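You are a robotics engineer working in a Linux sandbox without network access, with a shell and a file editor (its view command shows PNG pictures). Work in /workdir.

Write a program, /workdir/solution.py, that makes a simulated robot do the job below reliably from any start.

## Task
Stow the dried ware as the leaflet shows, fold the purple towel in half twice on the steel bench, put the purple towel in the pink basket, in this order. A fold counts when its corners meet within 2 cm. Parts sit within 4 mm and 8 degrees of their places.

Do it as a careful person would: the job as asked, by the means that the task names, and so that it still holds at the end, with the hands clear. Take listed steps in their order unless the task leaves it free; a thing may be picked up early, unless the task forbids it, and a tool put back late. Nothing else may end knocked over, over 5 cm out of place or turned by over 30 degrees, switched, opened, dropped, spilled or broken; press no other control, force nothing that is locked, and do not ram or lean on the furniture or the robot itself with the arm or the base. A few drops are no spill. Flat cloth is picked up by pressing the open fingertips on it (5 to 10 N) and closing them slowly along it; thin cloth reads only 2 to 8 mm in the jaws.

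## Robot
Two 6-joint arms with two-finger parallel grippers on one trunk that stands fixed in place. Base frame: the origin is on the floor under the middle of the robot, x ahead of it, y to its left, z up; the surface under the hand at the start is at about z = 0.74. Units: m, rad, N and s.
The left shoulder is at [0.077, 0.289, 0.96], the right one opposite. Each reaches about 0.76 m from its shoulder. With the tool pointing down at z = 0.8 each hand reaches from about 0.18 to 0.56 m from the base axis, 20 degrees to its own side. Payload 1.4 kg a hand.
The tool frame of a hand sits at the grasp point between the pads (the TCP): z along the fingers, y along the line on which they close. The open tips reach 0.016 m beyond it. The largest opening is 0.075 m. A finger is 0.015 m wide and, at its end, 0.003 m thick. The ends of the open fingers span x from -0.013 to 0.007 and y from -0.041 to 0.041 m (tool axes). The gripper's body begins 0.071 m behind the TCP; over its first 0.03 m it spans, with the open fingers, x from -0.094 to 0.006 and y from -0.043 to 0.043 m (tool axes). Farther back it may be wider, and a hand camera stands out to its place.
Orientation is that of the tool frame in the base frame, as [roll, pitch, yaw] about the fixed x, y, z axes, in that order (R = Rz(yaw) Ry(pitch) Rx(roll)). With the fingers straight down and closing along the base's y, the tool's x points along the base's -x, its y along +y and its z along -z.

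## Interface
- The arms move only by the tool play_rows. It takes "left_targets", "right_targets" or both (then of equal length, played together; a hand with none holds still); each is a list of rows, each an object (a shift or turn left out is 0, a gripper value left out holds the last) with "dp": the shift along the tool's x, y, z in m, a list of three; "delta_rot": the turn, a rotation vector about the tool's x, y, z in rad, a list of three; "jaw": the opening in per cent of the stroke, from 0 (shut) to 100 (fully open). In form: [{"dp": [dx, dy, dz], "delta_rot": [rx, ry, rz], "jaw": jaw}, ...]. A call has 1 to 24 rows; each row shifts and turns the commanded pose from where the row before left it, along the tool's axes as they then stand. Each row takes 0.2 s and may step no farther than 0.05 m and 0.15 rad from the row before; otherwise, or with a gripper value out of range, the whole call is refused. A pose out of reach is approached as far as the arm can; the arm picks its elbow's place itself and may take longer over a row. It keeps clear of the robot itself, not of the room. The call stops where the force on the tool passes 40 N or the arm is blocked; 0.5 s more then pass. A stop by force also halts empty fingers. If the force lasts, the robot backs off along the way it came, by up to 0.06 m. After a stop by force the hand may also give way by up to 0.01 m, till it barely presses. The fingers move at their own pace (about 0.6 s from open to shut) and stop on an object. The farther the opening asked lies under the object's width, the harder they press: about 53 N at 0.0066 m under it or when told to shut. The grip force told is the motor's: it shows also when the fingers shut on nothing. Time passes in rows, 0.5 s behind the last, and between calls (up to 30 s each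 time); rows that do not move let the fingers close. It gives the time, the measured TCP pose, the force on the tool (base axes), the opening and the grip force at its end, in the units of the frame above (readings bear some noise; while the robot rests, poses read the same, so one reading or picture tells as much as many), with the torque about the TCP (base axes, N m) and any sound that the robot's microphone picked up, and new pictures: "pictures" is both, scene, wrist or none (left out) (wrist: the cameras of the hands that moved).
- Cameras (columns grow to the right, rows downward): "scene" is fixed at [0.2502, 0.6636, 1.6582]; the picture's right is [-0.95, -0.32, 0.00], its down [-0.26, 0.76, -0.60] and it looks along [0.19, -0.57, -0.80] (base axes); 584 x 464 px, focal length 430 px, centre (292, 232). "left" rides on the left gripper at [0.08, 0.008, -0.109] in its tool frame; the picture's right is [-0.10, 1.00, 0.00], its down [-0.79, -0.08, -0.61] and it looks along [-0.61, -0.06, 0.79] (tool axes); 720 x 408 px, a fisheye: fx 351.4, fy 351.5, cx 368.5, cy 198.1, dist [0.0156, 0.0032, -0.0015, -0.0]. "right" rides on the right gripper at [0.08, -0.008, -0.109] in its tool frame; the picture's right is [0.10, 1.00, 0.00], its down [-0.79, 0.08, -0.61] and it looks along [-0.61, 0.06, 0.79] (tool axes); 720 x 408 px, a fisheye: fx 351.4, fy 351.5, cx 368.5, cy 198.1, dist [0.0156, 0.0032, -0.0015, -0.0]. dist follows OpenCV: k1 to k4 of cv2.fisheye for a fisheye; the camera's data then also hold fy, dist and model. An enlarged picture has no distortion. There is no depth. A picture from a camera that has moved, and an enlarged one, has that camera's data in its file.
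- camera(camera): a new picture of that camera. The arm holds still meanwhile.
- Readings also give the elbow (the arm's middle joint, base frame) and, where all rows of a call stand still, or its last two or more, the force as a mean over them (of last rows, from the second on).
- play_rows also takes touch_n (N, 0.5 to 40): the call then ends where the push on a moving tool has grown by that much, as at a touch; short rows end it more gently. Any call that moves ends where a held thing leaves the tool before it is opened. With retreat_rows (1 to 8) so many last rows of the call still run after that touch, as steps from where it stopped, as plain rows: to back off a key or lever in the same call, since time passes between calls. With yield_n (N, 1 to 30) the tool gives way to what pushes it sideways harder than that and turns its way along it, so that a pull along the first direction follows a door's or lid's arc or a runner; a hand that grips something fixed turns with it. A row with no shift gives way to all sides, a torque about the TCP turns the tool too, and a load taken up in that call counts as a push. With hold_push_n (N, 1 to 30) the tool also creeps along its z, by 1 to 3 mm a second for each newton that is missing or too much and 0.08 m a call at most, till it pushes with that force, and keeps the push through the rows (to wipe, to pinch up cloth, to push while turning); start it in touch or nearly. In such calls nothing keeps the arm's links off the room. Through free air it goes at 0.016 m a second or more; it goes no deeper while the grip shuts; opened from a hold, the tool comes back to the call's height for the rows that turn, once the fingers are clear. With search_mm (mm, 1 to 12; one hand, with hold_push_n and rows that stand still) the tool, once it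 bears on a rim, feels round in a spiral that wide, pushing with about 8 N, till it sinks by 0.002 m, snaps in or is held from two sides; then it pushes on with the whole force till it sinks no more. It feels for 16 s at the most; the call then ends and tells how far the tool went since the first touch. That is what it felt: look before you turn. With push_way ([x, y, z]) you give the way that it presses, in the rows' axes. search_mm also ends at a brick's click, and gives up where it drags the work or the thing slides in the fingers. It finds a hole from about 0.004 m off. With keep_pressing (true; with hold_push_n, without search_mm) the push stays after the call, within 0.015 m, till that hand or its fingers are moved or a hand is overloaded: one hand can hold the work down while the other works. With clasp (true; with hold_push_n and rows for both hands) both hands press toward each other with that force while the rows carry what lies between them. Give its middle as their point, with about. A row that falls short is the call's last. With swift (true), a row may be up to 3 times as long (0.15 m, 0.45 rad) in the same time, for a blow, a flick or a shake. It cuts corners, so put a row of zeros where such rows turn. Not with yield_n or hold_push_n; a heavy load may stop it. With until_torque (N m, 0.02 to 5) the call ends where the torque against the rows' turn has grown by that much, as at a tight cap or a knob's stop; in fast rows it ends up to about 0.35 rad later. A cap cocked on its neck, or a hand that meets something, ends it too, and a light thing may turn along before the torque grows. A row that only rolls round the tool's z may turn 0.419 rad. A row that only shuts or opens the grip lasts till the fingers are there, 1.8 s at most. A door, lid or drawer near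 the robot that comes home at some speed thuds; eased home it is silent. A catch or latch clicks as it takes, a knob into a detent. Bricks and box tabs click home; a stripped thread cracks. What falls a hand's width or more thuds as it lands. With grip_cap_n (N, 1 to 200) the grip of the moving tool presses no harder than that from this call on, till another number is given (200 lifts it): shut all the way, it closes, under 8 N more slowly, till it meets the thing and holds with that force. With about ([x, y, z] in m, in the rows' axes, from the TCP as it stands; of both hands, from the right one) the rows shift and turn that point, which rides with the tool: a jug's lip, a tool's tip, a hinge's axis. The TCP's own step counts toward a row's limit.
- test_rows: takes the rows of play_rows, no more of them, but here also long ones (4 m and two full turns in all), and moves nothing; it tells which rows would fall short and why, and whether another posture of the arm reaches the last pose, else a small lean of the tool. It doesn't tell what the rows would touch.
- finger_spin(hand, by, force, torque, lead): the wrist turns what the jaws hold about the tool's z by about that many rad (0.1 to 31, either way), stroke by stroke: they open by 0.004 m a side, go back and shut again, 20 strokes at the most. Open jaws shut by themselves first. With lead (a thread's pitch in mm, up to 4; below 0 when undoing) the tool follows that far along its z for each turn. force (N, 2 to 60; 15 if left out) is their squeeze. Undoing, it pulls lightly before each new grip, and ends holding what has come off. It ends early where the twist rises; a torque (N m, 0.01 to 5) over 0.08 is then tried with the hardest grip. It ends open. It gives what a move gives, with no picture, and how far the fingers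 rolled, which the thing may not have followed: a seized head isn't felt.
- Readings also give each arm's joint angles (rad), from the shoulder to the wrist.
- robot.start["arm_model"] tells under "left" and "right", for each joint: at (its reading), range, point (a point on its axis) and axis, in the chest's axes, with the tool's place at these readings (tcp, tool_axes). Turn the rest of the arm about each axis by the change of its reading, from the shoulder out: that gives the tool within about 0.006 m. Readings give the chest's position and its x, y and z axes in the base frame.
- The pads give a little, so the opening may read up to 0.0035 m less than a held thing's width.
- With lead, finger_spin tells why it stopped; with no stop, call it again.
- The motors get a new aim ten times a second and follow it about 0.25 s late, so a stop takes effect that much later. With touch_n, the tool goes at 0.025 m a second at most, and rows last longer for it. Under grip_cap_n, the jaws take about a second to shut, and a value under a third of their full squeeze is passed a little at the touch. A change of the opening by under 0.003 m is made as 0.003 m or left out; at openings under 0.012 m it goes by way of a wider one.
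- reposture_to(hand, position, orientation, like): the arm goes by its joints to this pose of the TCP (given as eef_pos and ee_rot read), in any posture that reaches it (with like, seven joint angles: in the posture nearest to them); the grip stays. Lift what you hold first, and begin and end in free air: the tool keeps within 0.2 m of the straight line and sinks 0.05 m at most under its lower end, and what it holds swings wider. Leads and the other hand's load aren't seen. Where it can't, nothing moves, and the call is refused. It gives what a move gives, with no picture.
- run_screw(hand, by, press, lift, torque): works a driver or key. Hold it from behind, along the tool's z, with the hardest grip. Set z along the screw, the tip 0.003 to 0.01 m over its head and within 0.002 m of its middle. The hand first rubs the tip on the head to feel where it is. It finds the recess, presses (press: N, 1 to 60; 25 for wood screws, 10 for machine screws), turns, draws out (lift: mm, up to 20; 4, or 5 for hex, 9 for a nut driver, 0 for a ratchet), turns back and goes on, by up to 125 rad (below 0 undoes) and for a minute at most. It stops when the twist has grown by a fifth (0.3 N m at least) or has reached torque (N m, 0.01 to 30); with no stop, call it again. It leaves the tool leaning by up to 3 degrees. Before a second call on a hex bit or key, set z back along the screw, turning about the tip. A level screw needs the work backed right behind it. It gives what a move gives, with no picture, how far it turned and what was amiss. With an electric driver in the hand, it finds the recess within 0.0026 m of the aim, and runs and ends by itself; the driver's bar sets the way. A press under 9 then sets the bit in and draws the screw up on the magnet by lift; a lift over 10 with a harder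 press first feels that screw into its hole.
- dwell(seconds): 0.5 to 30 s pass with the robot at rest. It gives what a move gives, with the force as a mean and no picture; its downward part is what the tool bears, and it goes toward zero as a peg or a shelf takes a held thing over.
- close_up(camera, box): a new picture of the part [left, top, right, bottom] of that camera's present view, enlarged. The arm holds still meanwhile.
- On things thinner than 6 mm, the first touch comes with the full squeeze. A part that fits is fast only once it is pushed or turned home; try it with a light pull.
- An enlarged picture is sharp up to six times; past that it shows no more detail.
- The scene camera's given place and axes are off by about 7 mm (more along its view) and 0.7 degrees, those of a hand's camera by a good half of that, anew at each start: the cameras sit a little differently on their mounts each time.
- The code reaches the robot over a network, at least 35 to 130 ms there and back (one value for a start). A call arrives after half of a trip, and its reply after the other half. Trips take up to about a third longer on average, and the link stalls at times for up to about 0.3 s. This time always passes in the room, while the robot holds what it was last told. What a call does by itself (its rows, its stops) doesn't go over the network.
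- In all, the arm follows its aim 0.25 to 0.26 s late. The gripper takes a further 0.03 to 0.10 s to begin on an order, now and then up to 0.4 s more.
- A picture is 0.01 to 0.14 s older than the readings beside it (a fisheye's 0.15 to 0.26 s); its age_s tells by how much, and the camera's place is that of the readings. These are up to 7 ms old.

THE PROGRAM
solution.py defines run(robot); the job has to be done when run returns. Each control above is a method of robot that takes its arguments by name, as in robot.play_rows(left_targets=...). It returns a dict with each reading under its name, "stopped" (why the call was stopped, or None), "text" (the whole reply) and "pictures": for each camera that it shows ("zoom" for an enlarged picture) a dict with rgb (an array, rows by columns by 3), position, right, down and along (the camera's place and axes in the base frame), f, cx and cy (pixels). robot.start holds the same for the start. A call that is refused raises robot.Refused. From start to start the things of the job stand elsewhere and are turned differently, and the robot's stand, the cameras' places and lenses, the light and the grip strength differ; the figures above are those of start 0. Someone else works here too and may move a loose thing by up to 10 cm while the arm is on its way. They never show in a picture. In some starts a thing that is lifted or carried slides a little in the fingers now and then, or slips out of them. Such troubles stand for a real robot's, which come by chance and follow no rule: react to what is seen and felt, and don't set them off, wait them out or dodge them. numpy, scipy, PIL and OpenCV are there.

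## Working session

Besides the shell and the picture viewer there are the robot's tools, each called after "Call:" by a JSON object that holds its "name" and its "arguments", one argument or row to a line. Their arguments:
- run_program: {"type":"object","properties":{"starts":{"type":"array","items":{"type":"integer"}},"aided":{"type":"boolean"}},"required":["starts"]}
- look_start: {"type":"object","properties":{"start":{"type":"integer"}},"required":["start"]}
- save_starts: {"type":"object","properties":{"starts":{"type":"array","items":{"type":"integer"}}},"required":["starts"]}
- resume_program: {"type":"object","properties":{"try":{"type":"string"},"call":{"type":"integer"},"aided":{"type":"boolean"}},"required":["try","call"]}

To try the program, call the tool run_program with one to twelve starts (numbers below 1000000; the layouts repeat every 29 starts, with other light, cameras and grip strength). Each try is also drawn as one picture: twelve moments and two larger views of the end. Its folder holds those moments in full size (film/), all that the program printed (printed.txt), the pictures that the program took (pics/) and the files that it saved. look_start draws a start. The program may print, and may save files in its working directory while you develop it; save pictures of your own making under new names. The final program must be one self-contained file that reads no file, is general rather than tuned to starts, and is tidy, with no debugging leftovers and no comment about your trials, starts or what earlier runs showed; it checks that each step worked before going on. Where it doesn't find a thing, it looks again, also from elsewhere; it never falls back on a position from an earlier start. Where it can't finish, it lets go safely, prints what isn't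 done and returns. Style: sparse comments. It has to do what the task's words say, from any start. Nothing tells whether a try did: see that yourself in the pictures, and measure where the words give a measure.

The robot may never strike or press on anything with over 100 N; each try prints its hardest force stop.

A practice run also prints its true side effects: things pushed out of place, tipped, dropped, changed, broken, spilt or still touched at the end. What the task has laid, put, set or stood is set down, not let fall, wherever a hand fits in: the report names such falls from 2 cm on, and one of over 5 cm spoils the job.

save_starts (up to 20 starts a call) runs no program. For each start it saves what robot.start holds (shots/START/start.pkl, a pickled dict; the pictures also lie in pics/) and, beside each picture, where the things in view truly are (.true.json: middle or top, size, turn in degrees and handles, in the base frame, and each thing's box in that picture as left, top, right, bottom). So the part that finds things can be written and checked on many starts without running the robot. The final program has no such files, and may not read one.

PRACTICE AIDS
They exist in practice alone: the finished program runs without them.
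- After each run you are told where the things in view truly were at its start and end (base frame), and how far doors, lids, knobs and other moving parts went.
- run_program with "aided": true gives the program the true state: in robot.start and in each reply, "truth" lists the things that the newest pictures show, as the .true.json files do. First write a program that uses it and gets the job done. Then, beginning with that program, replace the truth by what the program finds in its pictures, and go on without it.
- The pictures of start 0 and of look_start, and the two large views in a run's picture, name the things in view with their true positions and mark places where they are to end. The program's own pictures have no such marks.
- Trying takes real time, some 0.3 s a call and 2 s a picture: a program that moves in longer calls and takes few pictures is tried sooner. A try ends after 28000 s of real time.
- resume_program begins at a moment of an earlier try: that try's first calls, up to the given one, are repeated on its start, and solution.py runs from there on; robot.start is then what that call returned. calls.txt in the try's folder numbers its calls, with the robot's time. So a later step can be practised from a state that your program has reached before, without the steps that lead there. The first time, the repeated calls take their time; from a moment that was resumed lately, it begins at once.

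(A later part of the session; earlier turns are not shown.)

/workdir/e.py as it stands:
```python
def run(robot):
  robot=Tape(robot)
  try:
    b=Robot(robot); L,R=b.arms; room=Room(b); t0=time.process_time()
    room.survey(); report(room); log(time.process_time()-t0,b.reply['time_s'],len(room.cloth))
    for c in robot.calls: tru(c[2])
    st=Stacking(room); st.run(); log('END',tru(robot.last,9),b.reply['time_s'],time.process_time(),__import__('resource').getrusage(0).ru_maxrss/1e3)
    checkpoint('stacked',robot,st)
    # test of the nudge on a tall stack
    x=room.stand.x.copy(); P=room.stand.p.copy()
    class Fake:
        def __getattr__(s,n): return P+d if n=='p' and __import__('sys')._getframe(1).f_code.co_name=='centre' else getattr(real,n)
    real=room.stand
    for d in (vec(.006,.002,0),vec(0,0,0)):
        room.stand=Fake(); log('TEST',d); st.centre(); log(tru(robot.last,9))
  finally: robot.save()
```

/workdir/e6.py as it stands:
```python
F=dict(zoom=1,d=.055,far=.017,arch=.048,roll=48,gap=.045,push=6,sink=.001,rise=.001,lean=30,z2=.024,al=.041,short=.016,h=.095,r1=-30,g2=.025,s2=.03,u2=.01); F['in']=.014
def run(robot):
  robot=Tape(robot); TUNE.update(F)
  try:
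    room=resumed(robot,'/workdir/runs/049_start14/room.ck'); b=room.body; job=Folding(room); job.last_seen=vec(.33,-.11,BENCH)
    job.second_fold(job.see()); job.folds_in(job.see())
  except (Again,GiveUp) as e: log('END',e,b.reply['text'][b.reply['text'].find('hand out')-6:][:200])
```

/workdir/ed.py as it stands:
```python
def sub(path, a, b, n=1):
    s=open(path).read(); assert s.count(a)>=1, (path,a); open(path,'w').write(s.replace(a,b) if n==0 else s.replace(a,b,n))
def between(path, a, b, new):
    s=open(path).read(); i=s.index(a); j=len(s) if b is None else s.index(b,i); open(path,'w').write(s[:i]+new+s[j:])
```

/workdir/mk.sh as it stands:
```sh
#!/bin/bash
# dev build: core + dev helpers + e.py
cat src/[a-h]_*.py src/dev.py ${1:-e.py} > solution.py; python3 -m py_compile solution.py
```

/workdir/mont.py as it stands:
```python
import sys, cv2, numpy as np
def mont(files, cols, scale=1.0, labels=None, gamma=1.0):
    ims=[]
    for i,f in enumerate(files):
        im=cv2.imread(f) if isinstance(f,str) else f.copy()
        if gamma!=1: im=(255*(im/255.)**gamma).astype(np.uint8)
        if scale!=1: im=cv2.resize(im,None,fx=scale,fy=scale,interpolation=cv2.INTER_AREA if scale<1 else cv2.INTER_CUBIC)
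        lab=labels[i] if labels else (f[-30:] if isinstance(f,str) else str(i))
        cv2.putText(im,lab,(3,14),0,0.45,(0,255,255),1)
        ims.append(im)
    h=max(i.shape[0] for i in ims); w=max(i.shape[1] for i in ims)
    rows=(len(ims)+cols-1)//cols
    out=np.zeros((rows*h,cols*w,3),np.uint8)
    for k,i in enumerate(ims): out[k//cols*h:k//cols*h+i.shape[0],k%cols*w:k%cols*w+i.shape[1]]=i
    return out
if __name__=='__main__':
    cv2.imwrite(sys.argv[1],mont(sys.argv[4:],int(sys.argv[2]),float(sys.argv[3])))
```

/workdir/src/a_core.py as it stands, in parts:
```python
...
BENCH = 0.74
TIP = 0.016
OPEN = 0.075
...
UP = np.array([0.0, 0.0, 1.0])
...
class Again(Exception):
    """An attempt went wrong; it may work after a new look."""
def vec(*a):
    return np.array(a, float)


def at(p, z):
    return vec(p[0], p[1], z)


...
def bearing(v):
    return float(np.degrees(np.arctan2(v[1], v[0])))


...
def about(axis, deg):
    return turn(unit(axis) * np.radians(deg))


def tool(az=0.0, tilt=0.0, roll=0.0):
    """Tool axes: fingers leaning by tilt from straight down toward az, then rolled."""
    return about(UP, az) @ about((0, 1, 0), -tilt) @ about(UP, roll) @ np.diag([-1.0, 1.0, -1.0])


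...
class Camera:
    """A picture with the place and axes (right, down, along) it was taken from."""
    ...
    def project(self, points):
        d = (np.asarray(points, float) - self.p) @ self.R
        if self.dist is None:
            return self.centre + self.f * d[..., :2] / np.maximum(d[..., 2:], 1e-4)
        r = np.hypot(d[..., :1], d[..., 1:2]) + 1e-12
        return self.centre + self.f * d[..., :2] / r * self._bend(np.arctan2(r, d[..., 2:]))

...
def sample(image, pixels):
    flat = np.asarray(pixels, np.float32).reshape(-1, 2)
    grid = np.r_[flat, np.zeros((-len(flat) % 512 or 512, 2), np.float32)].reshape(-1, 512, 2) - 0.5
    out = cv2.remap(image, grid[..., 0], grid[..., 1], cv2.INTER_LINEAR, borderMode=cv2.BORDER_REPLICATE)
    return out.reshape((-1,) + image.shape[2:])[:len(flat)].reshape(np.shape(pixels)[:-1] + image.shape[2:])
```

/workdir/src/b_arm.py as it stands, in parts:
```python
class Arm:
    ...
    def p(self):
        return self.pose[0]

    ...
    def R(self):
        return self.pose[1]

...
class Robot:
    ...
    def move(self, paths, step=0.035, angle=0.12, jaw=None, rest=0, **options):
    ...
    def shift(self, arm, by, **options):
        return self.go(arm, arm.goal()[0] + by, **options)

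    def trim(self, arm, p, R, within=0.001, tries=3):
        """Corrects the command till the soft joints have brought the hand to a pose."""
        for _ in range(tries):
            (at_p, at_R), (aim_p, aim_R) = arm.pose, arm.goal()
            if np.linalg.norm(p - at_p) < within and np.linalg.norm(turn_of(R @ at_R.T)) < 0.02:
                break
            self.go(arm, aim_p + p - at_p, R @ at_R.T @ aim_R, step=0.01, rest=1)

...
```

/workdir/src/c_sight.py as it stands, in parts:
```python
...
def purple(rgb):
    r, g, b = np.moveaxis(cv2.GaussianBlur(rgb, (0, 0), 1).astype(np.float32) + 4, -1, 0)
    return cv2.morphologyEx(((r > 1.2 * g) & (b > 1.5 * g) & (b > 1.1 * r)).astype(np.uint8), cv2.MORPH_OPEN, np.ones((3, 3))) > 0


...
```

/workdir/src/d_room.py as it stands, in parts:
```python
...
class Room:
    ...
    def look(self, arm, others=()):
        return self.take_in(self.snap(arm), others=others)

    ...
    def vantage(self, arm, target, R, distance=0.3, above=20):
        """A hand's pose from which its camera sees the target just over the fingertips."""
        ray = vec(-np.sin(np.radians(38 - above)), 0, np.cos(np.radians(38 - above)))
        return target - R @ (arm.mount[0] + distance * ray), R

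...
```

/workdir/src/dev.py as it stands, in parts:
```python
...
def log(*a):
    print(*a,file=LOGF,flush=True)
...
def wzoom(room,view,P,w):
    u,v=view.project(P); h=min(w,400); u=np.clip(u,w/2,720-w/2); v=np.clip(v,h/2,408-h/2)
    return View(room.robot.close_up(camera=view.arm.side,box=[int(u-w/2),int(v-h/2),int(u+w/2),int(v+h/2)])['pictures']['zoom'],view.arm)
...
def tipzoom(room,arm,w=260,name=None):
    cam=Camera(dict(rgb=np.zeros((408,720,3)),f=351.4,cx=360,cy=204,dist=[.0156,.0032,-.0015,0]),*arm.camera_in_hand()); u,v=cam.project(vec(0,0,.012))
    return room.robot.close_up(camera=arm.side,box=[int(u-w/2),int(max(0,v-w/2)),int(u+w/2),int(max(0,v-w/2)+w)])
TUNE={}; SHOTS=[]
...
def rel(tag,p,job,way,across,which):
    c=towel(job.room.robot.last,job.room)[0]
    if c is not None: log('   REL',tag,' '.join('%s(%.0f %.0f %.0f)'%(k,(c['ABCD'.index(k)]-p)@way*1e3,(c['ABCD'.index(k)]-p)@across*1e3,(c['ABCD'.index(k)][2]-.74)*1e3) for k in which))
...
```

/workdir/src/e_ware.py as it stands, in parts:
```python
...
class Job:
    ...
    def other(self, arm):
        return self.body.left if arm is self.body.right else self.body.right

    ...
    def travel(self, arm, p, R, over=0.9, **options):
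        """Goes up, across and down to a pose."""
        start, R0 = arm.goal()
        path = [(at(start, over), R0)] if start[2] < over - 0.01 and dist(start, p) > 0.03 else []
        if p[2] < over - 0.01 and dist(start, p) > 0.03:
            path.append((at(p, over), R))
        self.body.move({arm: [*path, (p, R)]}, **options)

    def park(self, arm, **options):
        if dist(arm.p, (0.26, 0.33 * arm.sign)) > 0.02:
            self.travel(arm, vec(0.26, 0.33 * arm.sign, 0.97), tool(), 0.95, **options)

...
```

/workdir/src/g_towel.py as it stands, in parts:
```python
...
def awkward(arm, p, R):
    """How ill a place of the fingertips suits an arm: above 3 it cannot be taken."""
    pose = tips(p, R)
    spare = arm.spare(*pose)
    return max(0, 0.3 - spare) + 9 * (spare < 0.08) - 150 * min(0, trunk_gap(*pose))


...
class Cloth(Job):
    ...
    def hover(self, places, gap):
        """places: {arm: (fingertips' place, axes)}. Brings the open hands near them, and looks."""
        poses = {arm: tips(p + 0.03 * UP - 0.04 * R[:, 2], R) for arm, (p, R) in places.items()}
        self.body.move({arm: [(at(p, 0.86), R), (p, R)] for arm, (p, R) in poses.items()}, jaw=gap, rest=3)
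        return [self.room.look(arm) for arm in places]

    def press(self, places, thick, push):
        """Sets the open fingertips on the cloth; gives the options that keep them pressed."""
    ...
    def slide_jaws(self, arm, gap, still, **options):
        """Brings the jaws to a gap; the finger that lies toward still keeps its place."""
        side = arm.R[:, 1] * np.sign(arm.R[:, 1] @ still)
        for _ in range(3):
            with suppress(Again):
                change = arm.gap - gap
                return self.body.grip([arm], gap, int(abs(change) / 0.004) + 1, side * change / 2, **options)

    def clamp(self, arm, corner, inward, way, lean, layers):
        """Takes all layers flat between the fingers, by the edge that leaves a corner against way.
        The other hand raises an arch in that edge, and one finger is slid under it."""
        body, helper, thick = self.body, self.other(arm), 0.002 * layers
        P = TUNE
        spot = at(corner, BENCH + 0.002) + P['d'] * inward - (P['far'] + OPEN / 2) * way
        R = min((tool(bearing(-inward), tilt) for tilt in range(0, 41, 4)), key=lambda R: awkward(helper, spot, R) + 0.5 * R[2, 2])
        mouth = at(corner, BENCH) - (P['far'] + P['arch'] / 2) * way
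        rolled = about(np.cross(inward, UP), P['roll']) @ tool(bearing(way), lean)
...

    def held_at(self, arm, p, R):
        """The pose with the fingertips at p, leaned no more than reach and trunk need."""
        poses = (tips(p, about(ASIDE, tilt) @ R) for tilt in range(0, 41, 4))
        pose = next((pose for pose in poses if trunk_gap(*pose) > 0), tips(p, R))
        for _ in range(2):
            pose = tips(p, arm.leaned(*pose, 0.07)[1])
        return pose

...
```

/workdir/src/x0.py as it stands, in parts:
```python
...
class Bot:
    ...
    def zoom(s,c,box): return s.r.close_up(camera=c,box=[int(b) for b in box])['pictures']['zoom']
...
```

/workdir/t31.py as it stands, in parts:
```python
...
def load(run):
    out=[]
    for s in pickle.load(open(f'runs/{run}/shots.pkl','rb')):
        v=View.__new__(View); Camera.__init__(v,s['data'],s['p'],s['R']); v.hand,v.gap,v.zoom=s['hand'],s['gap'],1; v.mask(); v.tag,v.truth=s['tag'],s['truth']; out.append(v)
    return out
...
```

Call:
{"name": "resume_program", "arguments": {
  "try": "049_start14",
  "call": 50,
  "aided": true
}}

```text
start 14: the program ran to its end; ended at 114 s after 19 calls; force stops 1, the hardest at 44 N; side effects: ware towel is still touched; picture: runs/051_start14/film.png
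truly, at the start (base frame, m): ware stand middle [0.595, -0.181, 0.881], turned -90.0 degrees; large nesting basin middle [0.422, -0.632, 0.773], turned -90.0 degrees; small nesting basin middle [0.265, -0.495, 0.77], turned -90.0 degrees; blue-rimmed rice bowl middle [0.35, 0.21, 0.771], turned -90.0 degrees; blue-rimmed rice bowl middle [0.239, 0.311, 0.771], turned -90.0 degrees; blue-rimmed rice bowl middle [0.239, 0.109, 0.771], turned -90.0 degrees; blue-rimmed rice bowl middle [0.461, 0.311, 0.771], turned -90.0 degrees; blue-rimmed rice bowl middle [0.461, 0.109, 0.771], turned -90.0 degrees; blue-rimmed rice bowl middle [0.24, -0.668, 0.771], turned -90.0 degrees; short ladle middle [0.589, -0.576, 0.753], turned -88.0 degrees; short ladle middle [0.646, -0.615, 0.753], turned 92.0 degrees; short ladle middle [0.701, -0.573, 0.753], turned -88.0 degrees; purple towel middle [0.312, -0.188, 0.755], its own corners [[0.365, -0.228, 0.741], [0.337, -0.132, 0.741], [0.228, -0.096, 0.742], [0.27, -0.344, 0.745]], 45% lying open; steel bench top [0.57, -0.38, 0.74], turned -90.0 degrees; ware basket top [0.622, 0.177, 0.744], turned -90.0 degrees; blue draining tray middle [0.35, 0.21, 0.745], turned -90.0 degrees
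truly, at the end (base frame, m): ware stand middle [0.595, -0.181, 0.881], turned -90.0 degrees; large nesting basin middle [0.422, -0.632, 0.773], turned -90.0 degrees; small nesting basin middle [0.265, -0.495, 0.77], turned -90.0 degrees; blue-rimmed rice bowl middle [0.35, 0.21, 0.771], turned -90.0 degrees; blue-rimmed rice bowl middle [0.239, 0.311, 0.771], turned -90.0 degrees; blue-rimmed rice bowl middle [0.239, 0.109, 0.771], turned -90.0 degrees; blue-rimmed rice bowl middle [0.461, 0.311, 0.771], turned -90.0 degrees; blue-rimmed rice bowl middle [0.461, 0.109, 0.771], turned -90.0 degrees; blue-rimmed rice bowl middle [0.24, -0.668, 0.771], turned -90.0 degrees; short ladle middle [0.589, -0.576, 0.753], turned -88.0 degrees; short ladle middle [0.646, -0.615, 0.753], turned 92.0 degrees; short ladle middle [0.701, -0.573, 0.753], turned -88.0 degrees; purple towel middle [0.354, -0.127, 0.745], its own corners [[0.406, -0.266, 0.742], [0.416, 0.01, 0.741], [0.414, 0.01, 0.753], [0.406, -0.267, 0.75]], 46% lying open; steel bench top [0.57, -0.38, 0.74], turned -90.0 degrees; ware basket top [0.622, 0.177, 0.744], turned -90.0 degrees; blue draining tray middle [0.35, -0.57, 0.745], turned -90.0 degrees
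```

```bash
cd /workdir && cat > l3.sh <<'E'
#!/bin/bash
d=$(ls -d runs/* | tail -1); echo $d; cat $d/log.txt | sed -e 's/^ *//' -e 's/REL //' | cut -c1-150; python3 - $d $@ <<'F'
import sys,glob,cv2
from mont import mont
d=sys.argv[1]; fs=sorted(glob.glob(d+'/pics/*zoom.png')+sorted(glob.glob(d+'/pics/*right.png')+glob.glob(d+'/pics/*left.png'))[-int(sys.argv[2]) if len(sys.argv)>2 else -2:])
ims=[]
for f in fs:
    im=cv2.imread(f); im=(255*(im/255.)**.7).astype('uint8')
    if im.shape[1]==720: im=im[::-1,::-1]
    h=340; ims.append(cv2.copyMakeBorder(cv2.resize(im,(420,int(420*im.shape[0]/im.shape[1])),interpolation=cv2.INTER_AREA),0,420,0,0,cv2.BORDER_CONSTANT)[:420])
cv2.imwrite('v/a.png',mont(ims,4 if len(ims)>6 else 3,.75 if len(ims)>6 else .9,labels=[f[-12:] for f in fs]))
F
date
E
chmod +x l3.sh; ./l3.sh 3
```

```text
runs/051_start14
91.9 see 391 -253 2 | 396 23 1 | 394 24 12 | 391 -254 11 open 0.52 top 14 gap 0.0 0.0
GAPS AD(0 -1 9) BC(-2 1 11)
before A(0 -1 2) B(-1 275 1) C(-3 276 12) D(0 -2 11)
pressed A(3 -6 2) B(2 270 1) C(1 271 12) D(3 -7 11)
slid [ 0. -9.  0.] lean 32.0
arched A(1 -14 2) B(4 262 1) C(2 262 13) D(2 -15 10)
slid [ -0. -14.   0.]
down [-0.4  1.4  1.2] [-6.3 -7.8 13.6]
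STOP play_rows stopped in row 3 (right hand): the force on the tool passed its limit at 44 N (the readings are from after the stop); the commanded pos
END stopped in row 3 (right hand): the force on the tool passed its limit at 44 N (the readings are from after the stop); the commanded pose is now th
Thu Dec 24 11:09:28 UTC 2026
```

View /workdir/v/a.png

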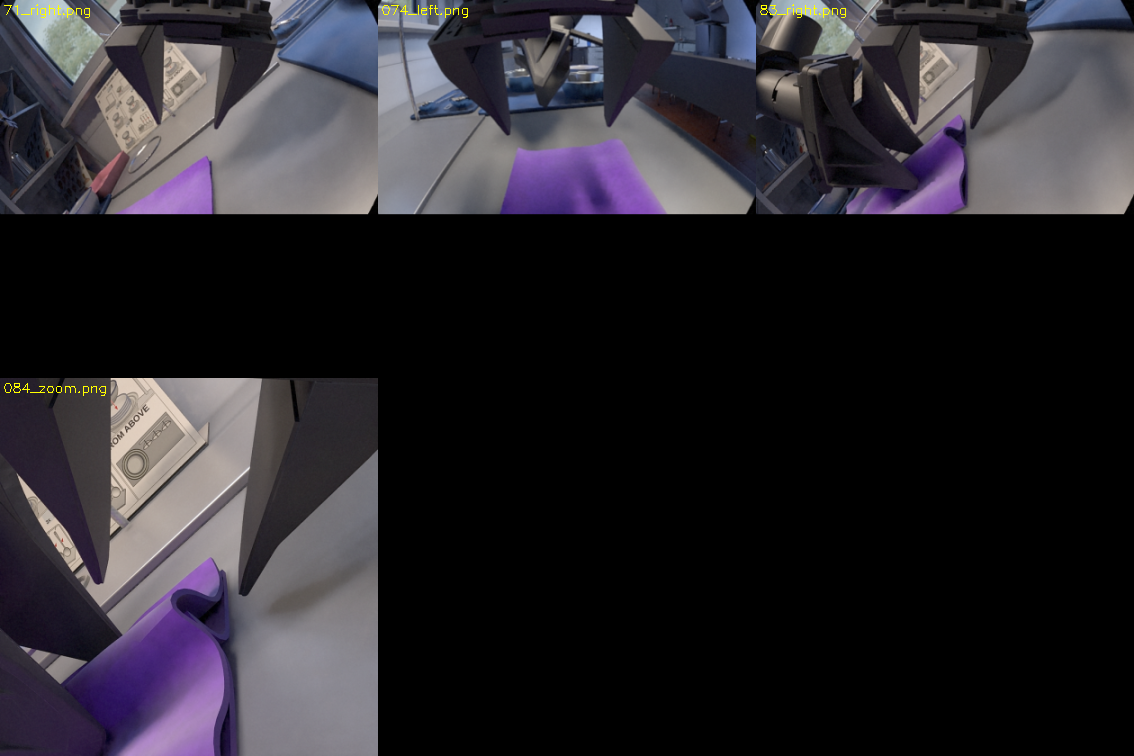

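```bash
cd /workdir && python3 - <<'E'
import cv2,numpy as np,json
from off import *
f='runs/051_start14/pics/084_zoom'; d=json.load(open(f+'.json')); d['rgb']=cv2.imread(f+'.png')[...,::-1].copy()
s=pickle.load(open('runs/049_start14/tape.pkl','rb'))[0]
c=Camera(d); print(c.p,c.R[:,2])
im=(255*(d['rgb'][...,::-1]/255.)**.6).astype('uint8')[::-1,::-1]
M=cv2.getRotationMatrix2D((420,470),-48,1.6); M[:,2]+=(30,-220)
cv2.imwrite('v/a.png',cv2.warpAffine(np.ascontiguousarray(im),M,(900,560),flags=cv2.INTER_CUBIC))
E
```

```text
[ 0.224  -0.3242  0.8003] [ 0.9459  0.308  -0.1022]
```

View /workdir/v/a.png

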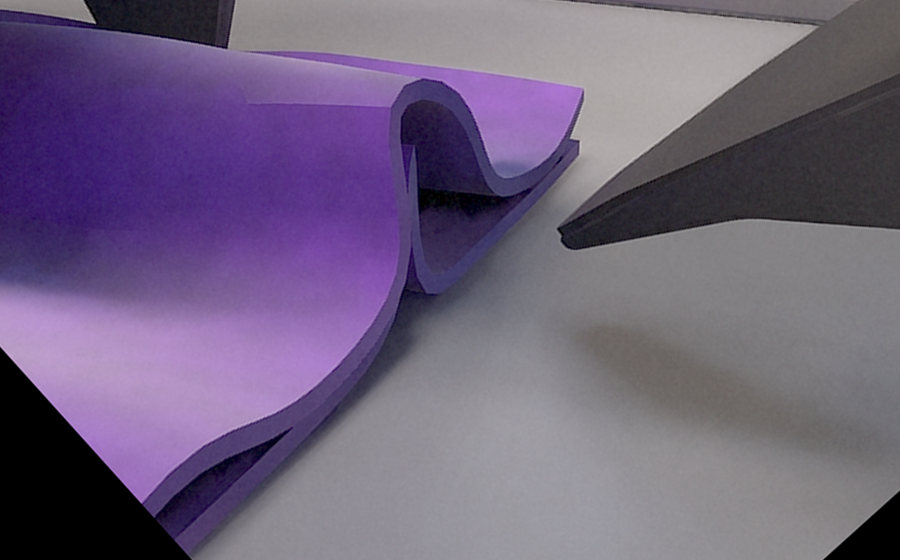

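```bash
cd /workdir && python3 - <<'E'
from ed import *
T='src/g_towel.py'
between(T,'    def clamp(self','    def held_at(','''    def mouth(self, view, corner, inward, way):
        """Where an edge is raised clear of the bench, as the bench shows under it from the side; and how high."""
        along, depth = np.arange(0, 0.125, 0.001), np.arange(-0.03, 0.05, 0.001)
        cells = at(corner, BENCH + 0.001) - along[:, None, None] * way + depth[:, None] * inward
        begins = depth[(np.c_[sample(purple(view.rgb).astype(np.float32), view.project(cells)), np.ones(len(along))] > 0.5).argmax(1).clip(max=len(depth) - 1)]
        edge = np.percentile(begins[8:], 20)
        clear = ndimage.minimum_filter1d(begins - edge, 15)[20:105]
        best = 20 + round(np.flatnonzero(clear > 0.7 * clear.max() - 1e-6).mean())
        slope = (view.p[2] - BENCH) / ((corner - view.p) @ inward)
        log('   REL mouth', best, 'edge %.0f high %.0f' % (edge * 1e3, clear[best - 20] * slope * 1e3), ((begins[::5] - edge) * slope * 1e3).round().astype(int).tolist())
        return at(corner, BENCH) - along[best] * way + edge * inward, clear[best - 20] * slope

    def clamp(self, arm, corner, inward, way, lean, layers):
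        """Takes all layers flat between the fingers, by the edge that leaves a corner against way.
        The other hand raises an arch in that edge, and one finger is slid under it."""
        body, helper, thick = self.body, self.other(arm), 0.002 * layers
        P = TUNE
        spot = at(corner, BENCH + 0.002) + P['d'] * inward - (P['far'] + OPEN / 2) * way
        R = min((tool(bearing(-inward), tilt) for tilt in range(0, 41, 4)), key=lambda R: awkward(helper, spot, R) + 0.5 * R[2, 2])
        rolled = about(np.cross(inward, UP), P['roll']) @ tool(bearing(way), lean)
        lower = rolled[:, 1] * -np.sign(rolled[2, 1])
        self.travel(arm, *self.room.vantage(arm, spot - P['d'] * inward, tool(bearing(inward), 30), 0.26), jaw=OPEN)
        self.hover({helper: (spot, R)}, OPEN)
        rel('before', corner, self, way, inward, 'ABCD')
        options = self.press({helper: (spot, R)}, thick, P['push'])
        self.slide_jaws(helper, P['arch'], way, keep_pressing=True, **options)
        slid = at(helper.p + TIP * helper.R[:, 2] - spot - (OPEN - helper.gap) / 2 * way, 0)
        rel('arched', corner, self, way, inward, 'ABCD'); log('   REL slid', (slid * 1e3).round())
        view = self.room.look(arm)
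        mouth, high = self.mouth(view, corner + slid, inward, way)
        P.get('zoom') and wzoom(self.room, view, mouth, 200)
        if high < 0.007:
            raise Again("the edge does not rise")
        pose = lambda depth, z: (mouth + depth * inward + z * UP - rolled @ vec(0.003 * np.sign(-rolled[2, 0]), 0, TIP) - (P['gap'] / 2 + 0.0025) * lower, rolled)
        body.move({arm: [pose(-0.05, 0.06), pose(-0.012, P['z'] + 0.004)]}, step=0.025, jaw=P['gap'], rest=3)
        self.room.look(arm)
        body.trim(arm, *pose(-0.008, P['z']), 0.001, 3)
        P.get('zoom') and tipzoom(self.room, arm)
        body.shift(arm, (0.008 + P['in']) * inward + P['rise'] * UP, step=0.005, rest=1)
        log('   REL in', ((arm.p - pose(P['in'], 0)[0]) * 1e3).round(1), arm.force); rel('scooped', corner, self, way, inward, 'ABCD')
        P.get('zoom') and tipzoom(self.room, arm)
        self.slide_jaws(helper, OPEN, way, **options)
        rel('flat', corner, self, way, inward, 'ABCD')
        self.slide_jaws(arm, 0, lower)
        rel('shut', corner, self, way, inward, 'ABCD'); log('   REL gap %.1f' % (1e3 * arm.gap))
        P.get('zoom') and tipzoom(self.room, arm)
        body.shift(helper, 0.04 * UP + 0.02 * inward, step=0.015)
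        self.park(helper)
        return rolled

''')
sub('e6.py','sink=.001,rise=.001','z=.006,rise=.001')
E
./mk.sh e6.py
```

```text
(no output)
```

Call:
{"name": "resume_program", "arguments": {
  "try": "049_start14",
  "call": 50,
  "aided": true
}}

```text
start 14: the program ran to its end; ended at 107 s after 14 calls; force stops 0; side effects: ware towel is still touched; picture: runs/052_start14/film.png
truly, at the start (base frame, m): ware stand middle [0.595, -0.181, 0.881], turned -90.0 degrees; large nesting basin middle [0.422, -0.632, 0.773], turned -90.0 degrees; small nesting basin middle [0.265, -0.495, 0.77], turned -90.0 degrees; blue-rimmed rice bowl middle [0.35, 0.21, 0.771], turned -90.0 degrees; blue-rimmed rice bowl middle [0.239, 0.311, 0.771], turned -90.0 degrees; blue-rimmed rice bowl middle [0.239, 0.109, 0.771], turned -90.0 degrees; blue-rimmed rice bowl middle [0.461, 0.311, 0.771], turned -90.0 degrees; blue-rimmed rice bowl middle [0.461, 0.109, 0.771], turned -90.0 degrees; blue-rimmed rice bowl middle [0.24, -0.668, 0.771], turned -90.0 degrees; short ladle middle [0.589, -0.576, 0.753], turned -88.0 degrees; short ladle middle [0.646, -0.615, 0.753], turned 92.0 degrees; short ladle middle [0.701, -0.573, 0.753], turned -88.0 degrees; purple towel middle [0.312, -0.188, 0.755], its own corners [[0.365, -0.228, 0.741], [0.337, -0.132, 0.741], [0.228, -0.096, 0.742], [0.27, -0.344, 0.745]], 45% lying open; steel bench top [0.57, -0.38, 0.74], turned -90.0 degrees; ware basket top [0.622, 0.177, 0.744], turned -90.0 degrees; blue draining tray middle [0.35, 0.21, 0.745], turned -90.0 degrees
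truly, at the end (base frame, m): ware stand middle [0.595, -0.181, 0.881], turned -90.0 degrees; large nesting basin middle [0.422, -0.632, 0.773], turned -90.0 degrees; small nesting basin middle [0.265, -0.495, 0.77], turned -90.0 degrees; blue-rimmed rice bowl middle [0.35, 0.21, 0.771], turned -90.0 degrees; blue-rimmed rice bowl middle [0.239, 0.311, 0.771], turned -90.0 degrees; blue-rimmed rice bowl middle [0.239, 0.109, 0.771], turned -90.0 degrees; blue-rimmed rice bowl middle [0.461, 0.311, 0.771], turned -90.0 degrees; blue-rimmed rice bowl middle [0.24, -0.668, 0.771], turned -90.0 degrees; short ladle middle [0.589, -0.576, 0.753], turned -88.0 degrees; short ladle middle [0.646, -0.615, 0.753], turned 92.0 degrees; short ladle middle [0.701, -0.573, 0.753], turned -88.0 degrees; purple towel middle [0.352, -0.124, 0.745], its own corners [[0.406, -0.262, 0.742], [0.413, 0.014, 0.741], [0.411, 0.015, 0.753], [0.406, -0.262, 0.75]], 47% lying open; steel bench top [0.57, -0.38, 0.74], turned -90.0 degrees; ware basket top [0.622, 0.177, 0.744], turned -90.0 degrees; blue draining tray middle [0.35, -0.57, 0.745], turned -90.0 degrees; blue draining tray middle [0.35, 0.21, 0.745], turned -90.0 degrees
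```

```bash
cd /workdir && ./l3.sh 2
```

```text
runs/052_start14
91.9 see 391 -253 2 | 396 23 1 | 394 24 12 | 391 -254 11 open 0.52 top 14 gap 0.0 0.0
GAPS AD(0 -1 9) BC(-2 1 11)
before A(0 -1 2) B(-1 275 1) C(-3 276 12) D(0 -2 11)
arched A(2 -12 2) B(2 264 1) C(-0 265 12) D(2 -12 10)
slid [ -0. -14.   0.]
mouth 58 edge 7 high 1 [5, -1, -1, 0, 0, 0, 0, 1, 0, 1, 2, 5, 5, 1, 1, 0, 0, 0, 0, 0, 1, 0, 2, 40, 40]
END the edge does not rise , 1.0]]
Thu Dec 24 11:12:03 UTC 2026
```

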